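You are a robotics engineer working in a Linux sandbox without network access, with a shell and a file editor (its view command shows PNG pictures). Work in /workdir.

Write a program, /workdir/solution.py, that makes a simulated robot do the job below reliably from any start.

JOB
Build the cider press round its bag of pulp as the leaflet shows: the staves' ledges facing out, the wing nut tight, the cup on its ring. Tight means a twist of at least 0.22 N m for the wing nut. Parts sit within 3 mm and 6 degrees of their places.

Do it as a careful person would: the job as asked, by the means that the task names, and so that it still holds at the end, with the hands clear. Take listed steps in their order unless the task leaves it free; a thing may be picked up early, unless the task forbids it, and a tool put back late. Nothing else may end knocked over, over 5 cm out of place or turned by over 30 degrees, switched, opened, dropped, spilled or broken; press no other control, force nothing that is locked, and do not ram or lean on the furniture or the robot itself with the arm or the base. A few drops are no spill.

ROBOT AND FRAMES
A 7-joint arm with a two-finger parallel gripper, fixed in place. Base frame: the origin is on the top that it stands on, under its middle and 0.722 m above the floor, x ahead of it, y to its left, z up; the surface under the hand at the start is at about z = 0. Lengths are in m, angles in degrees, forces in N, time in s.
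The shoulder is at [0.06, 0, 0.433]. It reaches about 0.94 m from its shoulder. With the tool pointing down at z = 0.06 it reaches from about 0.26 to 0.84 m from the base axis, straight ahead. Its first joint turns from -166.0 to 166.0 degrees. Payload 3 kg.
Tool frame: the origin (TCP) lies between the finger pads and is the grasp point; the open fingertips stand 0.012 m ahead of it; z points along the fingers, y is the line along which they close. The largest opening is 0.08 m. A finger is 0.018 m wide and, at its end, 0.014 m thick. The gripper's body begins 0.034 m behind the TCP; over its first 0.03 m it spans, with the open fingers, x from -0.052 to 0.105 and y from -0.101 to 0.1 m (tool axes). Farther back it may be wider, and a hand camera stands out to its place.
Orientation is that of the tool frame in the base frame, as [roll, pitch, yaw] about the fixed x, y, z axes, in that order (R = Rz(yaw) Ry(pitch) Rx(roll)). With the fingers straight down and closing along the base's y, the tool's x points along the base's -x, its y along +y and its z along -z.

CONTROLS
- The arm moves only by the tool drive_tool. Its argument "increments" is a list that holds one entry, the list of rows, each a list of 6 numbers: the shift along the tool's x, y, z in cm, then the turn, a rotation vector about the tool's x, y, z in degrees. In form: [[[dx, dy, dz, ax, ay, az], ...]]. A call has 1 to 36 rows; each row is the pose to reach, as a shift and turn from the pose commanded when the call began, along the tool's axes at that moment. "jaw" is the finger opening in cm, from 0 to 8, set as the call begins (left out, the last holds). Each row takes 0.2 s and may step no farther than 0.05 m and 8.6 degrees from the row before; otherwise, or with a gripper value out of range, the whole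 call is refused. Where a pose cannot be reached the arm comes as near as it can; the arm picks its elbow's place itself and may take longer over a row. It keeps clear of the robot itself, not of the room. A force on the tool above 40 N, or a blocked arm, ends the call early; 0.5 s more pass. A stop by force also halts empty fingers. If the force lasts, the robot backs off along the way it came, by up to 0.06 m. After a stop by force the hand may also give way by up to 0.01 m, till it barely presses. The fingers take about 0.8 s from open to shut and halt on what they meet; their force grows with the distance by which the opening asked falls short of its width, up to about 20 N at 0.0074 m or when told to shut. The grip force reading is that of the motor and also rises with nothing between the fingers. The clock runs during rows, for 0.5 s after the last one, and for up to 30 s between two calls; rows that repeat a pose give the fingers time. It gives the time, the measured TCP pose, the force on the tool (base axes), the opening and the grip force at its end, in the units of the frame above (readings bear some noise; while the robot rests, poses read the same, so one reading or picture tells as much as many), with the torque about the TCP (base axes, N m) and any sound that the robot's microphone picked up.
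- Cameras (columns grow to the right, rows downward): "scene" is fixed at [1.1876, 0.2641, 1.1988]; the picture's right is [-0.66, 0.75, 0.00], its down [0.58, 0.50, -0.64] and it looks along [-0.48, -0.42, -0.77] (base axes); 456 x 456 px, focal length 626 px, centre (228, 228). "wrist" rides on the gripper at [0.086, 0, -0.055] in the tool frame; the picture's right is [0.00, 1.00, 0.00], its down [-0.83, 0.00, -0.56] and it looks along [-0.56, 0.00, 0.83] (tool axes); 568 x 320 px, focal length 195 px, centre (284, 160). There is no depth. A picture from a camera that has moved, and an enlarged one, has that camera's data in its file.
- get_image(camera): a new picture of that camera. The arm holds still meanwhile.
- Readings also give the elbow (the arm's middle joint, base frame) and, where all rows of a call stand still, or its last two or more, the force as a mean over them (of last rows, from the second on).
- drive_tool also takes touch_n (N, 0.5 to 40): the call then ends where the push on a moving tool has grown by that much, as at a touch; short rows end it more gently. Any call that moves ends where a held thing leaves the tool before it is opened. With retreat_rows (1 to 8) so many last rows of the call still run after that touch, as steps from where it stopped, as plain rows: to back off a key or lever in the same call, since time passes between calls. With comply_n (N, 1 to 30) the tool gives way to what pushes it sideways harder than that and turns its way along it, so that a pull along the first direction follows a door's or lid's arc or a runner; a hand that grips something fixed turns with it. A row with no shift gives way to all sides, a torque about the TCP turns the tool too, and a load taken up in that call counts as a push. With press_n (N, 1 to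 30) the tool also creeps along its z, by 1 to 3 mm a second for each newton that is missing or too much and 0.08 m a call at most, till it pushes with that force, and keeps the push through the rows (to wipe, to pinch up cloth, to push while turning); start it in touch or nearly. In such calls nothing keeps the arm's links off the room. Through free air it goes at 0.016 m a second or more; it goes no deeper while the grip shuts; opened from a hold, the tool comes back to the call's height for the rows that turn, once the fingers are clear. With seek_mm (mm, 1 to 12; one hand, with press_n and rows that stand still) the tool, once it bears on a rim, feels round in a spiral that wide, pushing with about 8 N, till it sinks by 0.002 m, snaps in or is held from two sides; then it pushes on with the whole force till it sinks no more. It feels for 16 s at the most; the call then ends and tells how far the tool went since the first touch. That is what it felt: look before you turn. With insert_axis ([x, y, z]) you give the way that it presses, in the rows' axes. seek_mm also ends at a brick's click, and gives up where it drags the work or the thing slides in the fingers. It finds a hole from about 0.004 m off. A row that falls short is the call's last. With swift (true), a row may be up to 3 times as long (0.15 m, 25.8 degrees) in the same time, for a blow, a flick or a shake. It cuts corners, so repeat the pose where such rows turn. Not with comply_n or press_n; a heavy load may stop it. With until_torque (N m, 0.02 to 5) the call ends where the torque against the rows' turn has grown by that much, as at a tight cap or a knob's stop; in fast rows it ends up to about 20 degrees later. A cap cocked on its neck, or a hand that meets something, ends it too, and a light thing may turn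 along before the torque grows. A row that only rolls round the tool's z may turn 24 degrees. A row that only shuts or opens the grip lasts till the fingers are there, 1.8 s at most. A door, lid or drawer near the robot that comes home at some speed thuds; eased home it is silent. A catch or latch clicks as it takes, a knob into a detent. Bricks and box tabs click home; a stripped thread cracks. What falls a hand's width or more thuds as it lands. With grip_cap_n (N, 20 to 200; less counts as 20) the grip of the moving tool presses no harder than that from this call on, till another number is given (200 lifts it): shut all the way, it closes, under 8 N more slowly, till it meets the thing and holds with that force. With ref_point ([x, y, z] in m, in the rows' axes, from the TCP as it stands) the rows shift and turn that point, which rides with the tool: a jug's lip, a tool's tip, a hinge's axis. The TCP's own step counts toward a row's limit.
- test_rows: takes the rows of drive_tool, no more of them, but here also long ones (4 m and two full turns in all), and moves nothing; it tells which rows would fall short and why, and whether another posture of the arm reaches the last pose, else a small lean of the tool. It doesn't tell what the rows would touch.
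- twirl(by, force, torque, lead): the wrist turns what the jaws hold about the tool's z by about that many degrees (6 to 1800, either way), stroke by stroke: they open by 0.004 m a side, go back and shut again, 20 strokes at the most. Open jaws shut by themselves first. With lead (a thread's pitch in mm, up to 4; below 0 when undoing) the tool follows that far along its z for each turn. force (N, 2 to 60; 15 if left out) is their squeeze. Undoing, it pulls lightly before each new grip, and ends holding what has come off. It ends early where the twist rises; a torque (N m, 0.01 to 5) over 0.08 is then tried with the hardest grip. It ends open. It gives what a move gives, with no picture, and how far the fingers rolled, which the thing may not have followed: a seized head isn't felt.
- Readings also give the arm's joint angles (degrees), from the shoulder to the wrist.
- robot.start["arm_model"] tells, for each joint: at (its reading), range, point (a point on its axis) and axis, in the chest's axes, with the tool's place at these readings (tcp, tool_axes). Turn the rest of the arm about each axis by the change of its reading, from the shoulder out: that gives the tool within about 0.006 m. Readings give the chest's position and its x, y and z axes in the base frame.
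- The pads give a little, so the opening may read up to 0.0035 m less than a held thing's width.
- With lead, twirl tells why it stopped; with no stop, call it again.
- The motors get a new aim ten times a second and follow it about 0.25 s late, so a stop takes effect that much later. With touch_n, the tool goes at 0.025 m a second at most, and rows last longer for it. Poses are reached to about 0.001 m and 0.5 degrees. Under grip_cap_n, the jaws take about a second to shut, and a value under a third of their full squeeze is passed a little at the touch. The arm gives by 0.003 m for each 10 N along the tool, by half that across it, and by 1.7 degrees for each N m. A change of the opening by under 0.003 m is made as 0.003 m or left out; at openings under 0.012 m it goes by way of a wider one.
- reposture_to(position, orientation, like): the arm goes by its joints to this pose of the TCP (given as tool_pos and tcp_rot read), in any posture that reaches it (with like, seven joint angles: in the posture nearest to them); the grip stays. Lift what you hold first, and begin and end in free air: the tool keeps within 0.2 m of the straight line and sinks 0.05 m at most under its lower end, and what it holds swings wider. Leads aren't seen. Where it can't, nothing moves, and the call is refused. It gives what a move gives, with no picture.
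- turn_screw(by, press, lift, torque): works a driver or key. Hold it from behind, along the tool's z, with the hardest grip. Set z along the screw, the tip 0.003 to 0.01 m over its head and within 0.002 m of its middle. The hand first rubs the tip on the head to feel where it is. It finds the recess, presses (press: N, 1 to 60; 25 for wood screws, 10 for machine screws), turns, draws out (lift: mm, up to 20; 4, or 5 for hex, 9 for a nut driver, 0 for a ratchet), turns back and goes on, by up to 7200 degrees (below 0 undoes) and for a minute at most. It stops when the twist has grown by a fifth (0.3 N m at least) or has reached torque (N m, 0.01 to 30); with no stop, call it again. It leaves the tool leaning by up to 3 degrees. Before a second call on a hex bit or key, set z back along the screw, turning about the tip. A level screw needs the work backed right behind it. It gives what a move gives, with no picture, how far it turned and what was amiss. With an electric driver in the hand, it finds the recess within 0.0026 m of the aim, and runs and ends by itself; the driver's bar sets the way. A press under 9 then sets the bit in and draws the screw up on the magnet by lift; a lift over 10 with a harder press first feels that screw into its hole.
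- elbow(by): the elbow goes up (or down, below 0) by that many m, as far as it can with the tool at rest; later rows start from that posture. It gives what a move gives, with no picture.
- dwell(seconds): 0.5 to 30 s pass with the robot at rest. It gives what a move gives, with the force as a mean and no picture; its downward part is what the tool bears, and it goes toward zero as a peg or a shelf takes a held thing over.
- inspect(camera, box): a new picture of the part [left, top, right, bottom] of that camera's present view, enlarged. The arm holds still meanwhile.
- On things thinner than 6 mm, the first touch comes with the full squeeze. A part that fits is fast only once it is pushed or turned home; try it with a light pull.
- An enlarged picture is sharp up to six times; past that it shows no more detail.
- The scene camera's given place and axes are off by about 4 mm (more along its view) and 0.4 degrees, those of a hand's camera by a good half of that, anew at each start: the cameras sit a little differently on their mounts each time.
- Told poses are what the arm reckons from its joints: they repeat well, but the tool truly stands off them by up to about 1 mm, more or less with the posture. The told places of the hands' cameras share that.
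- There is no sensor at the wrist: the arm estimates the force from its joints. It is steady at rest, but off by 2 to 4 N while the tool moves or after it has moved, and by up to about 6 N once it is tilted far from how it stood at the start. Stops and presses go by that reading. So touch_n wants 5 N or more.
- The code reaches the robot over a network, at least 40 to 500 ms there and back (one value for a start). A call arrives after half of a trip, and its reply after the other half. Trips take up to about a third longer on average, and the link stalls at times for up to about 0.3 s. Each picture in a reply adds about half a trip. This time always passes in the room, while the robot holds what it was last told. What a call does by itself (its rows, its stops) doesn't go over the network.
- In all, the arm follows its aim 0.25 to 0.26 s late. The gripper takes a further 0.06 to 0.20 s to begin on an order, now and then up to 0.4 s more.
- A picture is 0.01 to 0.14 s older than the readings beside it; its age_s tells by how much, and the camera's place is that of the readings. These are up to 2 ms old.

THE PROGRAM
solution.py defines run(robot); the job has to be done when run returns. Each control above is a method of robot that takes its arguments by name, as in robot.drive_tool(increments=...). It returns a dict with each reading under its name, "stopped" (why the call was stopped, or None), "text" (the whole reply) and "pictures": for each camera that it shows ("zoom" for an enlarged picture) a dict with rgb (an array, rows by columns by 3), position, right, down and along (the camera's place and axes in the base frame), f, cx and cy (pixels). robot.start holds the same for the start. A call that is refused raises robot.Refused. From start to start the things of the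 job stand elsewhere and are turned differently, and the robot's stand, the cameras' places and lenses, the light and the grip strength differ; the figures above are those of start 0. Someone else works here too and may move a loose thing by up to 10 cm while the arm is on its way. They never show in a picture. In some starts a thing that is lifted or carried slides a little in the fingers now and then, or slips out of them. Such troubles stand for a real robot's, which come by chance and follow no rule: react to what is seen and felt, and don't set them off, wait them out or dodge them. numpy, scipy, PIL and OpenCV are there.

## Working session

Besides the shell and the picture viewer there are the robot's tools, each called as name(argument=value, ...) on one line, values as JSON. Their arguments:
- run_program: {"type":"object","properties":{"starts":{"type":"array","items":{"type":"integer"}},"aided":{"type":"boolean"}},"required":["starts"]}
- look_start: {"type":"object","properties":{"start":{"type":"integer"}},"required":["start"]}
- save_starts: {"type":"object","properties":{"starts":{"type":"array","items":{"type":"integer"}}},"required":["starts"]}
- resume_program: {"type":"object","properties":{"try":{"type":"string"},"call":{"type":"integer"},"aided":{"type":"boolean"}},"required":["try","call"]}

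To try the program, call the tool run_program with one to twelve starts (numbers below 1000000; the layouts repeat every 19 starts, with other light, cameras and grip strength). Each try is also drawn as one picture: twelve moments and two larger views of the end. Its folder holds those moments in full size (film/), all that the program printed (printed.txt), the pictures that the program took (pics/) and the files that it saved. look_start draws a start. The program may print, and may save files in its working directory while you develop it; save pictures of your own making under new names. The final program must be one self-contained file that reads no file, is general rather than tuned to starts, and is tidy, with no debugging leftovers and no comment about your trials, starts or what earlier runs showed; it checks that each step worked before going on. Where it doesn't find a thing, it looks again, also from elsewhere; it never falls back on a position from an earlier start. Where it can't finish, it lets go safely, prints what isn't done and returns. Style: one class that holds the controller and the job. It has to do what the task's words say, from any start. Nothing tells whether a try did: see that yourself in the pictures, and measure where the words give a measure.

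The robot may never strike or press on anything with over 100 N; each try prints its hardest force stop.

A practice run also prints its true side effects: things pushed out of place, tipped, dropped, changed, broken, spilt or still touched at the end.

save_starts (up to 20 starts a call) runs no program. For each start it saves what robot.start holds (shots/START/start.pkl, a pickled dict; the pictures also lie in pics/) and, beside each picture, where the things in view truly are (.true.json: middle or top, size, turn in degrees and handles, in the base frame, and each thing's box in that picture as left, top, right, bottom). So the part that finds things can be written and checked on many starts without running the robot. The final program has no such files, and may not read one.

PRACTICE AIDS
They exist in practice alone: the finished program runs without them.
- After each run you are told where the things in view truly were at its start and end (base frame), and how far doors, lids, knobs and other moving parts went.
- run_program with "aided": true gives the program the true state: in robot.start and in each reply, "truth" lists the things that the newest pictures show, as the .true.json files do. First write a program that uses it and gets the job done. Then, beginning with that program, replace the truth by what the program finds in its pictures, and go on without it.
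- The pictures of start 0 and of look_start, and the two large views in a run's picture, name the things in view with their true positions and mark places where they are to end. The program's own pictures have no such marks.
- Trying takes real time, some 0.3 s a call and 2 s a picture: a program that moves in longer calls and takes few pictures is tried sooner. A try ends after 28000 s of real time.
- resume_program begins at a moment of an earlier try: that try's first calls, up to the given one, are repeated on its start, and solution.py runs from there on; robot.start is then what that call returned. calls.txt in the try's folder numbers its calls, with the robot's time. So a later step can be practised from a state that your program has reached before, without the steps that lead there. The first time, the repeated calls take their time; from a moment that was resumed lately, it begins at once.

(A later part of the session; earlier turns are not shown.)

```bash
cd /workdir && export OMP_NUM_THREADS=1 OPENBLAS_NUM_THREADS=1 && cat > dev/t_ph2.py <<'E'
import sys; sys.path.insert(0,'/workdir/dev')
from t_views import *
import re
np.set_printoptions(suppress=True,precision=2,linewidth=170,legacy='1.25')
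def detail(thing,views,others):
    hits, seen = np.zeros((2, len(thing.shape.mid)))
    for view in views:
        pixel = np.linalg.norm(thing.pose[:3, 3] - view.pose[:3, 3]) / view.f
        e = edge_profiles(view, thing, others, 2 * MM + 2 * pixel, 21)
        if e:
            offset, strength = edge_peaks(e)
            clear = np.minimum(2 * strength / (3 - 2 * strength), 1) ** 2
            weight = e.weight * (1 if view.mask is None else sample(view, e.mid[None], view.mask)[0] > 0.95)
            hits[e.index] += weight * (clear * np.exp(-0.5 * (offset / (0.5 * MM + 0.5 * e.pixel)) ** 2)).max(1)
            seen[e.index] += weight
    k=np.abs(thing.shape.half).argmax(1); q=np.maximum(hits/(seen+1e-9),.02)**.2
    return ' '.join('%.2f/%.0f'%((q[k==c]@seen[k==c]/(seen[k==c].sum()+1e-9))**5,seen[k==c].sum()) for c in range(3))
def green(t,V,O):
    g=[]
    for v in V:
        P=carry(t.pose,t.shape.core); P=P[in_sight(v,P,O)]
        if len(P): g+=list(is_green(sample(v,P[None]))[0])
    return np.mean(g) if g else -1
for run in sys.argv[1:]:
    L=open(run+'/log.txt').read().split('\n'); done=0
    for i,l in enumerate(L):
        if l.startswith('  search') and done<4:
            ns=[]
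            for m in L[i+1:i+5]:
                if '[view' in m: ns.append(int(re.search(r'\d+',m)[0]))
            if not ns: continue
            V=[getview(run,n)[0] for n in ns]; _,T,O,_=getview(run,ns[0]); done+=1
            for v in V: v.mask=unexplained(v,O)
            mat=next(o for o in O if o.name=='mat')
            for t in T[:1+('66' in run)]: print(run[5:],ns[0],t.name,(carry(inverse(mat.pose),middle_of(t))*1000).round(),'%.2f'%edge_support(t,V,O)[0],detail(t,V,O),'green %.2f'%green(t,V,O))
E
python3 dev/t_ph2.py runs/028_start6[3-9] runs/028_start7* runs/023_start55 2>&1 | tail -50
```

```text
028_start63 60 stave [ 39. 461.   7.] 0.72 0.65/10 0.55/94 0.85/193 green 0.35
028_start63 210 disc [-364.  205.   15.] 0.66 0.71/83 0.65/83 0.78/8 green 0.02
028_start65 21 stave [270. -64.  62.] 0.72 0.65/19 0.66/98 0.84/110 green 0.00
028_start65 27 stave [273. -66.  62.] 0.72 0.68/19 0.65/100 0.83/111 green 0.00
028_start65 129 hoop [392.  43.  17.] 0.64 0.63/263 0.67/214 0.65/13 green 0.43
028_start65 210 wing nut [-383.   27.   22.] 0.76 0.82/200 0.69/104 0.83/22 green 0.00
028_start66 160 block [-128.  -55.   22.] 0.45 0.62/28 0.30/13 0.58/2 green 0.76
028_start66 160 block [-3.  6. 43.] 0.38 0.41/66 0.36/16 0.38/13 green 0.22
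028_start66 177 block [-131.  -53.   19.] 0.50 0.65/28 0.44/16 0.24/1 green 0.67
028_start66 177 block [-189.  -72.   19.] 0.33 0.46/28 0.02/2 0.29/1 green 0.12
028_start66 189 block [-248. -268.   10.] 0.65 0.83/42 0.43/16 0.86/2 green 0.02
028_start66 212 block [-343. -268.   13.] 0.51 0.55/88 0.50/16 0.38/9 green 0.22
028_start66 212 block [-219. -273.   20.] 0.58 0.65/104 0.43/20 0.46/10 green 0.08
028_start67 76 stave [145. 380.   7.] 0.69 0.74/10 0.53/92 0.80/177 green 0.48
028_start67 88 stave [108. 411.   7.] 0.74 0.61/8 0.61/70 0.84/145 green 0.31
028_start67 213 wing nut [-422.  -54.   19.] 0.54 0.56/143 0.54/85 0.55/19 green 0.00
028_start67 224 wing nut [-406.  -23.   24.] 0.63 0.62/175 0.66/55 0.66/61 green 0.00
028_start68 35 stave [318. 181.  25.] 0.71 0.71/17 0.70/33 0.74/153 green 0.12
028_start68 53 stave [390.  74.  16.] 0.65 0.49/6 0.68/52 0.67/145 green 0.00
028_start68 75 stave [291. 332.   7.] 0.72 0.83/10 0.66/74 0.76/192 green 0.00
028_start68 103 stave [111. 422.   7.] 0.56 0.71/9 0.57/92 0.56/181 green 0.00
028_start69 121 block [-185.   72.   19.] 0.84 0.85/146 0.90/35 0.83/17 green 0.00
028_start69 151 block [-111.  241.   19.] 0.80 0.84/89 0.84/21 0.75/10 green 0.00
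028_start69 158 block [-64. 242.  19.] 0.78 0.80/89 0.90/17 0.84/8 green 0.00
028_start69 171 block [ 58. 240.  19.] 0.72 0.76/111 0.70/27 0.78/9 green 0.00
028_start70 146 block [-58. 241.  19.] 0.80 0.84/90 0.90/23 0.66/9 green 0.00
028_start70 219 cup [-322.  110.   27.] 0.86 0.88/134 0.89/134 0.80/20 green 0.02
028_start70 225 cup [-263.  101.   27.] 0.86 0.88/135 0.88/130 0.78/16 green 0.03
028_start72 47 stave [194. 100.  62.] 0.73 0.64/15 0.63/64 0.87/88 green 0.00
028_start72 53 stave [146. 148.  20.] 0.54 0.81/5 0.40/61 0.66/109 green 0.02
028_start72 75 stave [543. 164.   7.] 0.55 0.60/8 0.56/68 0.56/147 green 0.00
028_start72 113 stave [144. 146.  16.] 0.73 0.79/3 0.64/56 0.82/100 green 0.01
028_start73 107 hoop [359.  -2.  17.] 0.72 0.69/350 0.76/316 0.68/13 green 0.26
028_start73 180 disc [-370.  104.   15.] 0.83 0.89/84 0.84/82 0.72/8 green 0.02
028_start74 58 stave [460. 112.  62.] 0.46 0.54/10 0.33/74 0.79/47 green 0.24
028_start74 64 stave [258. 448.   1.] 0.67 0.69/10 0.62/78 0.71/190 green 0.00
028_start74 74 stave [257. 448.   1.] 0.65 0.57/10 0.64/99 0.67/197 green 0.00
028_start74 84 stave [258. 447.   1.] 0.61 0.57/10 0.61/99 0.62/197 green 0.01
023_start55 158 half plate [-368.  247.   40.] 0.31 0.31/15 0.34/47 0.48/4 green 0.72
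```

```bash
cd /workdir && export OMP_NUM_THREADS=1 OPENBLAS_NUM_THREADS=1 && python3 - <<'E'
import sys; sys.path.insert(0,'/workdir/dev')
from ed import *
sub('p5_find','enough = len(best_apart(fits, count, SURE)) == count','enough = len(best_apart(fits, count, CERTAIN)) == count')
sub('p5_find','''        depth = sinking(thing, mat)
        return depth < slack and (depth > -slack or clearance(thing.shape, thing.pose, clutter) < slack)
''','''        depth, behind = sinking(thing, mat), carry(inverse(mat.pose), middle_of(thing))[1] < 0.01 - MAT_SIZE[1] / 2
        return not behind and depth < slack and (depth > -slack or clearance(thing.shape, thing.pose, clutter) < slack)
''')
sub('p4_shapes','lost=at is NOWHERE, last=None)','lost=at is NOWHERE, last=None, doubt=0.0)')
sub('p8_job','''            if best_apart(best, 1, SURE):
                break
''','''            if best_apart(best, 1, SURE + thing.doubt):
                break
''')
sub('p8_job','''        """Looks for a lost thing round where it was, and then over the whole table; doubtful finds get a close look."""
''','''        """Looks for a lost thing round where it was, and then over the whole table; doubtful finds get a close look.

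        Each time that it has to be looked for again without having been in the fingers, a find is trusted less.
        """
''')
sub('p8_job','''        thing.lost, self.footing = False, thing.pose if thing is self.stand else self.footing
''','''        thing.lost, thing.doubt = False, thing.doubt + 0.1
        self.footing = thing.pose if thing is self.stand else self.footing
''')
sub('p8_job','thing.lost, self.above = False, lift[-1]','thing.lost, thing.doubt, self.above = False, 0.0, lift[-1]')
# nut
sub('p8_job','''self.measure_placed(nut, [make_thing(nut.name, nut.pose @ turn(Z, lag)) for lag in (0, 15, 30, 45)], 6)''',
 '''self.measure_placed(nut, [make_thing(nut.name, nut.pose @ turn(Z, lag)) for lag in range(0, 180, 15)], 1.7, 6)''')
sub('p8_job','def measure_placed(self, part, guesses, yaw=2):','def measure_placed(self, part, guesses, across=1.5, yaw=2):')
sub('p8_job','leeway(1.5, 1, 0.7, yaw), self.random) for t in guesses]','leeway(across, 1, 0.7, yaw), self.random) for t in guesses]')
sub('p8_job','''            views = self.views_round(points, range(first, 360, 90), SHAPES[name].radius / 2, 0.42)
''','''            guesses = [at @ turn(Z, a) for at in guesses for a in range(0, 180, 20 if name == "wing nut" else 180)]
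            views = self.views_round(points, range(first, 360, 90), SHAPES[name].radius / 2, 0.42)
''')
# shift
sub('p7_plan','''                move = self.plan_tip(thing, clutter) or parts is things and self.plan_drag(thing, clutter)
                if move:
                    return move
''','''                move = self.plan_tip(thing, clutter)
                if not move and parts is things:
                    move = not (last and last.goal) and self.plan_shift(thing, seat, clutter) or self.plan_drag(thing, clutter)
                if move:
                    return move
''')
sub('p7_plan','''    def cramp(self''','''    def plan_shift(self, thing, seat, clutter):
        """A move that takes a part, lying as it does, to a free spot."""
        sites = self.stages(thing, seat, self.free_spot(thing, clutter), squared(thing.pose))
        move = self.best_move(thing.name, site(thing.pose), sites, clutter)
        return move and Record(**vars(move), thing=thing, depth=1)

    def cramp(self''')
sub('p7_plan','else it is first tipped up or dragged clear.','else it is first tipped up or brought clear.')
# inward lift
sub('p7_plan','''        """Ways by which a loose part can come down to that pose, or be lifted from it."""
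        back = -(at @ grip.pose)[:3, 2] * (X + Y)
        raised = [[shift(z=height) @ at, at] for height in (0.13, 0.07)]
''','''        """Ways by which a loose part can come down to that pose, or be lifted from it; a stretched arm draws it in."""
        back, out = -(at @ grip.pose)[:3, 2] * (X + Y), (at[:3, 3] - SHOULDER) * (X + Y)
        inward = [-0.11 * unit(out) + 0.11 * Z] * int(np.linalg.norm(out) > 0.72)
        raised = [[pose(step) @ at, at] for step in [*inward, 0.13 * Z, 0.07 * Z]]
''')
E
cat dev/t_plan.py | head -40; cat tools/res.sh; cat dev/resume.py; cat dev/resume.txt
```

```text
import sys; sys.path.insert(0,'/workdir/dev')
from devlib import *
G=load(*ALL); globals().update(G)
V='-v' in sys.argv
def tilt(T): return angle(T[:3,2],-Z)
def go(c,J):
    t=time.time(); r=c.route(c.joints,J,c.clutter()); t=time.time()-t
    L=r and np.abs(np.diff([c.joints,*r],axis=0)).max(1).sum()
    if V: print('   route',r and (len(r),round(L),round(np.abs(J-c.joints).max())),'%.1fs'%t)
    c.joints=J; return '[NONE]' if r is None else '' if t<1.5 else '[r%.0fs,%d]'%(t,len(r))
def dry(s,shake=None):
    st=pickle.load(open(f'shots/{s}/start.pkl','rb')); c=CiderPress(Record(start=st))
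    F=[make_thing(*x) for x in pickle.load(open('data/found%d.pk'%s,'rb'))]
    c.things+=F; c.mat=F[-1]; c.stand=F[0]; t0=time.time(); out=[]
    if shake: shake(c)
    c.joints=c.raised(c.joints,.1)
    for n,seat in enumerate(LEAFLET):
        txt=''; th=m=None
        for k in range(7):
            t1=time.time(); cand=sorted((t for t in c.loose() if t.name==seat.name),key=lambda t:(t is not th,-np.linalg.norm(t.pose[:2,3])))
            try: m=c.plan(cand,seat,m)
            except Impasse: th=cand[0]; txt+='FAIL%s'%th.pose[:3,3].round(2); break
            th=m.thing
            if c.caution<1: txt+='!%.1f'%c.caution
            if not m.goal:
                txt+='P'+go(c,m.joints[0]); c.joints=m.joints[0]; th.pose=m.end
                if V: print(seat.name,'PUSH',len(m.tools),'tilt %.0f'%(tilt(m.tools[0])),m.joints[1].round(),'%.1fs'%(time.time()-t1))
                continue
            d='%.0f/%.0f c%.1f+%.1f+%.1f r%.0f/%.1f'%(tilt(th.pose@m.grip.pose),tilt(m.goal.pose@m.grip.pose),m.grip.cost,m.pick.cost,m.drop.cost,m.pick.room*1e3,m.drop.room*1e3)
            if V: print(seat.name,'seat' if m.goal.seat else 'STAGE',d,'tcp',(m.grip.pose[:3,3]*1e3).round(),'open',m.pick.opening,m.drop.opening,m.pick.joints[1].round(),m.drop.joints[1].round(),'%.1fs'%(time.time()-t1))
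            txt+=go(c,m.pick.joints[0]); c.joints=m.pick.joints[-1]; c.held=th; c.hold=inverse(m.grip.pose); txt+=go(c,m.drop.joints[-1]); c.held=None; c.joints=m.drop.joints[0]
            th.pose=m.goal.pose; txt+=('>' if not m.goal.seat else '.')+('(%.0f)'%m.pick.cost if m.pick.cost>5 else '')+('{%.0f}'%m.drop.cost if m.drop.cost>7 else '')
            if m.goal.seat: break
        th.pose=c.stand.pose@seat.pose@shift(*c.random.normal(0,.0004,2)); th.seat=seat; out.append(seat.name[:2]+txt)
    print(s,'%.0fs'%(time.time()-t0),*out,flush=True)
if __name__=='__main__':
    for s in [int(a) for a in sys.argv[1:] if a!='-v']: dry(s)
#!/bin/bash
# res.sh run state : prepares a resume from that state, prints the call number
cd /workdir; R=$(ls -d runs/$1*|head -1); echo /workdir/$R/state$(printf %02d $2).pk > dev/resume.txt
python3 dev/build.py resume $3
T=$(grep "## state $2 " $R/log.txt | awk '{print $5}'); echo $R time $T; grep -F " $T" $R/calls.txt | cut -c1-100 | tail -2


def _load(job):
    d=pickle.load(open(open('/workdir/dev/resume.txt').readline().strip(),'rb'))
    job.mount=d['mount']; job.things=[]
    for name,at,seat in d['things']:
        t=make_thing(name,at); t.seat=LEAFLET[seat[0]] if seat else None; job.things.append(t)
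    job.mat=next(t for t in job.things if t.name=='mat'); job.stand=next(t for t in job.things if t.name=='stand'); job.footing=d.get('footing',job.stand.pose)
    if d['held']: job.held=job.things[d['held'][0]]; job.hold=job.known_hold=d['hold']; job.grip=d['grip']
    exec(''.join(open('/workdir/dev/resume.txt').readlines()[1:]),globals(),dict(job=job))
CiderPress.take_stock=_load
def _at(job,name,near,p,e):
    t=min((t for t in job.loose() if t.name==name),key=lambda t:np.linalg.norm(t.pose[:2,3]-np.array(near)*MM)); t.pose=pose(np.array(p)*MM,Rotation.from_euler('xyz',e,degrees=True).as_matrix())
def _only(job,*ks):
    job.build=None
    for k in ks: job.fill(LEAFLET[k])
    raise Impasse('test over')
_init=CiderPress.__init__
def _init2(job,robot):
    robot.start.update(pickle.load(open(open('/workdir/dev/resume.txt').readline().strip(),'rb'))['start']); _init(job,robot)
CiderPress.__init__=_init2
/workdir/runs/023_start61/state09.pk
```

```bash
cd /workdir && export OMP_NUM_THREADS=1 OPENBLAS_NUM_THREADS=1 && python3 - <<'E'
import sys; sys.path.insert(0,'/workdir/dev')
from ed import *
sub('p7_plan','''                    move = not (last and last.goal) and self.plan_shift(thing, seat, clutter) or self.plan_drag(thing, clutter)
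''','''                    shifted = last and last.goal and gap(last.goal.pose, thing.pose)[0] < 0.03
                    move = not shifted and self.plan_shift(thing, seat, clutter) or self.plan_drag(thing, clutter)
''')
E
grep -n "^==\|Setback\|search\|## state" runs/028_start67/log.txt | tail -32 | cut -c1-170 | head -14
python3 - <<'E'
import sys; sys.path.insert(0,'/workdir/dev')
from t_state import *
job=getjob('028_start67',15); seat=LEAFLET[14]; m=None
for k in range(4):
    t=time.time(); m=job.plan(job.candidates(seat.name,m),seat,m); th=m.thing
    print(show(th.pose),'->',m.goal and show(m.goal.pose),m.goal and bool(m.goal.seat),job.caution,'%.0fs'%(time.time()-t))
    if not m.goal: th.pose=m.end
    elif m.goal.seat: break
    else:
        th.pose=m.goal.pose
        if 10<angle(th.pose[:3,2],Z)<70: th.pose=pose(middle_of(th)*(X+Y)+ground(job.mat,middle_of(th))*Z)@turn(Z,bearing(th.pose[:3,0]))
E
```

```text
636:== 1092 block seat [397.9 185.1   9. ][  -0.     0.  -148.6] grip [-26.   0.  18.][180.   0.   0.] [ 29.  40.  -0. 144.  -3.  -4.   0.] [-14.  29.  67. 144. -52.  35.
668:## state 13 time 1132.3 cpu 185
684:== 1151 disc seat [193.9 -31.9   9. ][ 0.   0.  90.3] grip [ 0.   0.  16.5][180.  30. -80.] [ -4.  54.   8. 139. 150. -20.  24.] [  35.   17.   26.  130.  -24.   64. 
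719:## state 14 time 1207.8 cpu 189
720:== 1208 wing nut seat [359.3 -91.1   9. ][  0.    0.  105.2] grip [ 0.  0. 20.][180.   0.   0.] [-12.  42.   4. 134. 144.  -5. -78.] [ -36.  -14.   96.  149.   27.   
731:Setback: the wing nut slipped out of the fingers.
736:  search wing nut 4 [['[455.3 -86.    5.7][ 0.   0.1 97.8]', 0.54]]
749:== 1277 wing nut DRAG [438.6 -88.1  24. ][-90.   0. -82.] to [412.2 -64.5  53.6][ 180.   40. -118.] 0.012 [ -45.   40.   20.  133.   33.   37. -156.] 1.0
762:  search wing nut 4 [['[410.8 -68.9  24. ][90.   0.  81.5]', 0.79]]
767:== 1329 wing nut DRAG [410.8 -68.9  24. ][90.   0.  81.5] to [436.5 -64.1  53.6][180.  -40.   81.5] 0.012 [-51.  39.  26. 142.  53.  27.  18.] 1.0
776:== 1368 wing nut DRAG [416.4 -67.   24. ][90.   0.  81.8] to [ 421.4 -106.7   53.7][178.1   9.  -14.3] 0.08 [ -14.   32.   -4.  148.   -3.    9. -180.] 1.0
786:== 1394 wing nut DRAG [419.2 -59.6  24. ][90.  -0.  81.6] to [420.4 -30.1  58.7][ 167.5   -6.9 -140.1] 0.04 [-11.  31.   3. 149.   7.  15. -54.] 1.0
796:== 1420 wing nut DRAG [424.6 -54.5  24. ][90.  -0.  83.1] to [422.4   4.5  62.6][ 167.6   -4.6 -163.9] 0.08 [-16.  31.  13. 150.  22.   9. -42.] 1.0
806:== 1440 wing nut DRAG [425.3 -42.5  24. ][90.  -0.  84.2] to [418.  -76.7  56.9][-174.7  -10.5  160.1] 0.08 [-12.  31.  -3. 147. -13.  12.  18.] 1.0
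[427. 149.  24.][90.  -0.  84.3] -> [ 58.1 508.8  15. ][ 90.   -0.  -95.7] False 1.0 2s
[ 58.1 508.8  15. ][ 90.   -0.  -95.7] -> [ 43.5 498.8  13.6][40.  0.  0.] False 1.0 0s
[ 43.5 490.4   0. ][0. 0. 0.] -> [300.3 359.5 224.7][-0.  -0.   0.7] True 1.0 0s
```

```bash
cd /workdir && export OMP_NUM_THREADS=1 OPENBLAS_NUM_THREADS=1 && cat > dev/t_run1.py <<'E'
"""t_run1.py RUNDIR : first-survey detection again, from the run's own pictures"""
import sys; sys.path.insert(0,'/workdir/dev')
from t_state import *
def runviews(R,mount):
    V=[]
    for f in sorted(glob.glob(R+'/pics/*_zoom.json'),key=lambda f:int(os.path.basename(f).split('_')[0])):
        d=json.load(open(f))
        if V and abs(d['f']-V[0].f)>1: break
        d['rgb']=cv2.imread(f[:-4]+'png')[...,::-1]; v=make_view(d,mount); v.tool=v.told@inverse(CAMERA); v.blockers=[Record(shape=finger_shape(80),pose=v.tool)]; V.append(v)
    return V
if __name__=='__main__':
  for run in sys.argv[1:]:
    job=getjob(run,1); R=glob.glob('/workdir/runs/%s*'%run)[0]; V=runviews(R,pickle.load(open(R+'/state01.pk','rb'))['mount']); t=time.time()
    F=find_parts({k:v[0] for k,v in PARTS.items()},V,job.table_cells(),job.things[:2],job.mat,job.random)
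    print(run,len(V),'%.0fs'%(time.time()-t),[show(t.pose) for t in F if t.name=='block'])
E
python3 dev/t_run1.py 028_start66 | cut -c1-250
```

```text
stand [0.79] []
hoop [0.79] []
half plate [0.86, 0.81] [[0.32, False], [0.27, False], [0.27, False], [0.27, False], [0.26, False], [0.24, False]]
wing nut [0.84] []
cup [0.82] []
disc [0.82] []
block [0.89, 0.88] [[0.65, False], [0.51, False], [0.43, False], [0.41, False], [0.57, False], [0.43, False], [0.42, False], [0.37, False], [0.35, False], [0.37, False], [0.28, False], [0.4, False], [0.48, False]]
stave [0.87, 0.82, 0.81, 0.79, 0.79, 0.78, 0.78, 0.75] [[0.59, True], [0.37, False]]
028_start66 23 16s ['[ 381.4 -226.1    9. ][ 0.   0.  44.2]', '[206.7  -8.2   9. ][  0.    0.  105.4]']
```

```bash
cd /workdir && export OMP_NUM_THREADS=1 OPENBLAS_NUM_THREADS=1 && n=$(grep -n "wing nut does not sit" runs/028_start65/log.txt | head -1 | cut -d: -f1); sed -n "$((n-22)),$((n+1))p" runs/028_start65/log.txt | cut -c1-170
```

```text
  stand moved [ 0.1   0.14  0.05 -0.13  0.03 -0.11] support 0.78 202.07
   [view 243]
   [view 244]
  in seat [  1.1   0.9 207.7][ 0.2 -0.6 49.8] [0.79, 0.34, 0.42, 0.31] 69.99
  feel None short [ 0.7  -0.64  0.81] force [0.  1.1 0. ]
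    turned False [-3.3 -0.1  0.6] [0.02 0.4  0.  ] -37.4 0.0286
    turned False [-7.4 -0.4  1.4] [ 0.25  0.14 -0.04] 7.3 0.0286
    turned False [-9.7  1.5 -0.5] [ 0.26 -0.02  0.09] 52.7 0.0286
    turned False [-3.9  7.   0.2] [-0.11  0.15  0.03] 97.4 0.0286
  stand moved [ 0.22  0.1  -0.06  0.01  0.15  0.64] support 0.76 203.95
   [view 245]
   [view 246]
  in seat [  1.2   0.9 206.9][  -0.1    0.6 -129.9] [0.79, 0.37, 0.4, 0.33] 71.08
  feel None short [0.05 0.54 0.74] force [ 0.4 -1.4  0.8]
    turned False [-2.4 -1.4  0.2] [-0.15  0.15  0.03] -37.2 0.0286
    turned False [-2.9 -0.4 -3.3] [0.52 0.51 0.1 ] 7.4 0.0286
    turned False [-3.8  0.6 -0.2] [0.07 0.05 0.22] 52.7 0.0286
    turned False [0.7 2.4 0.2] [-0.11  0.08  0.32] 97.3 0.0286
  stand moved [ 0.24 -0.27 -0.03  0.18 -0.13 -0.43] support 0.78 206.1
   [view 247]
   [view 248]
  in seat [  1.    0.7 206.2][ 0.1 -0.4 50.2] [0.27, 0.36, 0.36, 0.34] 66.16
Setback: a wing nut does not sit as it should.
   swing off 9.73 [ 80.   4.  16. 128. -40.  74. -89.] [ 89.   3.   6. 129. -40.  73. -90.] None
```

```bash
cd /workdir && export OMP_NUM_THREADS=1 OPENBLAS_NUM_THREADS=1 && python3 - <<'E'
import sys; sys.path.insert(0,'/workdir/dev')
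from t_views import *
rng=np.random.default_rng(0)
for n in (244,246,248):
    v,T,O,_=getview('runs/028_start65',n); nut=T[0]; t=time.time()
    fits=[refit(make_thing(nut.name,nut.pose@turn(Z,lag+3)),[v],O,leeway(1.7,1,.7,6),rng) for lag in range(0,180,15)]
    print(n,[round(f.support,2) for f in fits],show(inverse(nut.pose)@max(fits,key=lambda f:f.support).pose),'%.1fs'%(time.time()-t))
E
bash tools/find_all.sh; python3 dev/build.py
```

```text
244 [0.79, 0.4, 0.43, 0.25, 0.28, 0.21, 0.3, 0.3, 0.34, 0.36, 0.35, 0.79] [0.1 0.  0.1][ 0. -0. -0.] 0.3s
246 [0.79, 0.39, 0.41, 0.28, 0.27, 0.22, 0.3, 0.29, 0.36, 0.33, 0.36, 0.79] [ 0.1 -0.  -0.1][   0.     0.1 -180. ] 0.3s
248 [0.31, 0.35, 0.73, 0.73, 0.26, 0.22, 0.27, 0.26, 0.34, 0.35, 0.33, 0.29] [-0.5 -0.1 -0.4][ 0.1  0.5 37.1] 0.3s
== 1 15.1 s 17 max err 2.2 [];== 0 15.4 s 17 max err 2.5 [];== 2 14.1 s 17 max err 1.9 [];== 3 24.7 s 17 max err 2.8 [];== 4 13.8 s 17 max err 2.9 [];== 5 13.0 s 17 max err 1.9 [];== 6 10.9 s 17 max err 5.0 [];== 7 12.1 s 17 max err 1.7 [];== 8 11.2 s 17 max err 1.2 [];== 9 16.9 s 17 max err 2.1 [];== 10 15.5 s 17 max err 1.7 [];== 12 12.6 s 17 max err 2.2 [];== 11 13.3 s 17 max err 2.8 [];== 13 12.0 s 17 max err 1.8 [];== 15 11.3 s 17 max err 1.3 [];== 14 30.5 s 17 max err 1.6 [];== 16 15.7 s 17 max err 1.7 [];== 17 15.0 s 17 max err 0.8 [];== 18 13.6 s 17 max err 2.2 [];
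[(0.57, 'stand'), (0.6, 'stave'), (0.61, 'stave'), (0.62, 'stave'), (0.63, 'half plate'), (0.64, 'stave'), (0.64, 'stave'), (0.68, 'stave')]
[(0.48, 'half plate'), (0.48, 'stave'), (0.49, 'block'), (0.51, 'stave'), (0.52, 'stave'), (0.53, 'stave'), (0.55, 'stave'), (0.61, 'block')]
2245 lines
```

```bash
cd /workdir && grep -h -B3 "dragged" runs/028_*/log.txt | grep "dragged\|feel\|STOP" | cut -c1-150 | head -40; grep -h "STOP" runs/028_*/log.txt | grep -v "left the tool" | cut -c1-200 | head -20
```

```text
  feel stopped in row 12: TOUCH short [0.09 0.16 5.42] force [-0.1 -0.4  1.4]
  dragged None [ 2.4 -3.6  8.3]
  feel stopped in row 13: TOUCH short [-0.46 -0.24  5.  ] force [-1.  -0.4  2.2]
  dragged None [ 0.  -2.   8.2]
  feel stopped in row 12: TOUCH short [-0.55  1.39  5.3 ] force [-0.8  0.8  0.6]
  dragged None [0.4 6.9 9.6]
  feel stopped in row 12: TOUCH short [-0.76  1.15  5.55] force [-1.4  0.3  1.2]
  dragged None [ 2.4  2.7 11.1]
  feel stopped in row 13: TOUCH short [ 0.62 -1.83  4.26] force [ 0.2 -1.   1.5]
  dragged None [ 5.9 -2.7 12.9]
  feel stopped in row 13: TOUCH short [ 0.03 -0.76  3.96] force [ 0.8 -0.8 -0.2]
  dragged None [-2.8 -0.9  7. ]
  feel stopped in row 13: TOUCH short [0.82 0.33 4.3 ] force [-0.8  0.5  1.4]
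  dragged None [-4.3 -2.  13.6]
  feel stopped in row 13: TOUCH short [0.97 0.24 4.1 ] force [1.5 0.6 0.8]
  dragged None [-2.5 -0.8 10.2]
  feel stopped in row 13: TOUCH short [0.32 0.5  3.97] force [ 0.7 -0.8  0.7]
  dragged None [-0.5 -1.9  7.5]
  feel stopped in row 13: TOUCH short [0.96 1.08 3.88] force [ 0.4 -0.5  0.9]
  dragged None [-0.3 -2.2  9.8]
  feel stopped in row 13: TOUCH short [0.67 0.53 4.35] force [0.  1.1 1.4]
  dragged None [-0.9 -1.5 10.3]
  feel stopped in row 13: TOUCH short [0.37 0.17 4.01] force [-1.9 -0.5  3.5]
  dragged None [-0.9 -3.3 12.6]
  feel stopped in row 13: TOUCH short [0.7  0.62 4.48] force [ 0.2 -0.3  1.4]
  STOP 1524.6 stopped in row 4: the force on the tool passed its limit at 40 N (the readings are from after the stop); the commanded pose is now the m
  dragged stopped in row 4: the force on the tool passed its limit at 40 N (the readings are from after the stop); the commanded pose is now the measu
  feel stopped in row 13: TOUCH short [1.44 1.6  4.11] force [0.8 0.5 1.3]
  dragged None [ 0.3 -1.5 10.3]
  feel stopped in row 13: TOUCH short [0.05 1.14 4.07] force [0.1 1.4 0. ]
  dragged None [ 0.8 -2.8 10.6]
  feel stopped in row 13: TOUCH short [0.22 0.03 4.1 ] force [ 1.  -0.6  1. ]
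  dragged None [-1.7 -4.3  9.3]
  feel stopped in row 13: TOUCH short [1.53 1.84 4.04] force [0.4 0.4 1.6]
  dragged None [-0.4 -6.4 12.5]
  feel stopped in row 13: TOUCH short [0.24 1.12 4.18] force [-0.5  0.7  1.2]
  STOP 1631.3 stopped in row 4: the force on the tool passed its limit at 40 N (the readings are from after the stop); the commanded pose is now the m
  dragged stopped in row 4: the force on the tool passed its limit at 40 N (the readings are from after the stop); the commanded pose is now the measu
  feel stopped in row 12: TOUCH short [-0.02  1.47  4.31] force [-0.4  0.   1.5]
  dragged None [ 1.1 -6.5 10.4]
  STOP 1524.6 stopped in row 4: the force on the tool passed its limit at 40 N (the readings are from after the stop); the commanded pose is now the measured one 0.0802 [0.2 0.1 0.1]
  STOP 1631.3 stopped in row 4: the force on the tool passed its limit at 40 N (the readings are from after the stop); the commanded pose is now the measured one 0.0 [-0.1  2.   1.8]
  STOP 1781.6 stopped in row 4: the force on the tool passed its limit at 40 N (the readings are from after the stop); the commanded pose is now the measured one 0.0 [ 0.  -1.5  2.5]
  STOP 1802.5 stopped in row 4: the force on the tool passed its limit at 40 N (the readings are from after the stop); the commanded pose is now the measured one 0.0798 [-0.5 -1.4  0. ]
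  STOP 1171.1 stopped in row 3: the force on the tool passed its limit at 40 N (the readings are from after the stop); the commanded pose is now the measured one 0.0499 [0.4 0.1 2.1]
```

```bash
cd /workdir && sed -i 's/swing=3, press_n=10)/swing=3, press_n=8)/' dev/p8_job.py && python3 dev/build.py && cat tools/chk.py && cat tools/finals.py
```

```text
2245 lines
"""reads 'truly, at the end' lines on stdin, prints errors in the stand's frame (mm)"""
import sys,re,numpy as np
np.set_printoptions(suppress=True,precision=1,linewidth=200)
for l in sys.stdin:
    T=[(m[0].strip(),1000*np.array(eval(m[1])),float(m[2])) for m in re.findall(r'([a-z ]+?) (?:middle )?(\[.*?\]),? (?:turned )?(-?[\d.]+)',l)]
    if not T: continue
    st=next(t for t in T if 'stand' in t[0]); S=np.array([t[1] for t in T if t[0].endswith('stave')])
    a=np.radians(st[2]); o=st[1][:2]-27.5*np.array([np.cos(a),np.sin(a)])
    if len(S)==8 and np.linalg.norm(S[:,:2].mean(0)-o)<2:
        b=np.arctan2(*(S[:,:2]-S[:,:2].mean(0)).T[::-1]); a+=np.mean((b-a+np.pi/8)%(np.pi/4)-np.pi/8); o=(o+S[:,:2].mean(0))/2
    R=np.array([[np.cos(a),np.sin(a)],[-np.sin(a),np.cos(a)]]); out={}
    for n,p,y in T:
        q=R@(p[:2]-o); y=y-np.degrees(a); k=n.split()[-1]
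        if k=='stave':
            b=np.round(np.degrees(np.arctan2(q[1],q[0]))/45)*45; e=np.linalg.norm(q-60.7*np.array([np.cos(np.radians(b)),np.sin(np.radians(b))])); d=(y-b+90)%360-180
        elif k=='plate': e=np.hypot(abs(q[0])-29.3,q[1]); d=(y+90)%180-90
        elif k=='block': e=np.hypot(abs(q[1])-18,q[0]); d=(y+90)%180-90
        elif k=='cup': e=np.hypot(q[0]-117,q[1]); d=0
        elif k=='hoop': e=np.hypot(*q); d=(y+90)%180-90
        elif k in('disc','nut'): e=np.hypot(*q); d=0
        else: continue
        out.setdefault(k,[]).append((e,abs(d),p[2]-st[1][2]+111))
    print(l[:4],*['%s(%d) %.1f/%.0f z%.0f-%.0f'%(k,len(v),*np.max(v,0)[:2],np.min(v,0)[2],np.max(v,0)[2]) for k,v in out.items()],sep=' | ')
import re,glob,sys,numpy as np,collections
np.set_printoptions(suppress=True,precision=1,linewidth=200)
D=collections.defaultdict(list)
for f in sorted(sum([glob.glob('/workdir/runs/%s*/log.txt'%r) for r in sys.argv[1:]],[])):
    for l in open(f):
        m=re.match(r'  final (.*?) (\[.*)',l)
        if m:
            v=np.array(list(map(float,re.findall(r'-?\d+\.?\d*(?:e-?\d+)?',m[2])))); n=m[1]; p=v[:3].copy()
            if n in('stave','half plate','block'):
                a=np.radians(np.round(v[5]/45)*45) if n!='block' else (0 if v[1]>0 else np.pi)
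                p[:2]=np.cos(a)*v[0]+np.sin(a)*v[1],-np.sin(a)*v[0]+np.cos(a)*v[1]
            D[n].append([*p,v[6]*1e3,v[7],v[8],int(f.split('start')[1].split('/')[0])])
for n,a in D.items():
    a=np.array(a); print('%-10s'%n,len(a),'mean',a[:,:3].mean(0),'min',a[:,:3].min(0),'max',a[:,:3].max(0),'off p50/max',np.percentile(a[:,3],[50,100]),'@%d'%a[a[:,3].argmax(),6],'deg',np.percentile(a[:,4],[50,100]),'sup min %.2f'%a[:,5].min())
```

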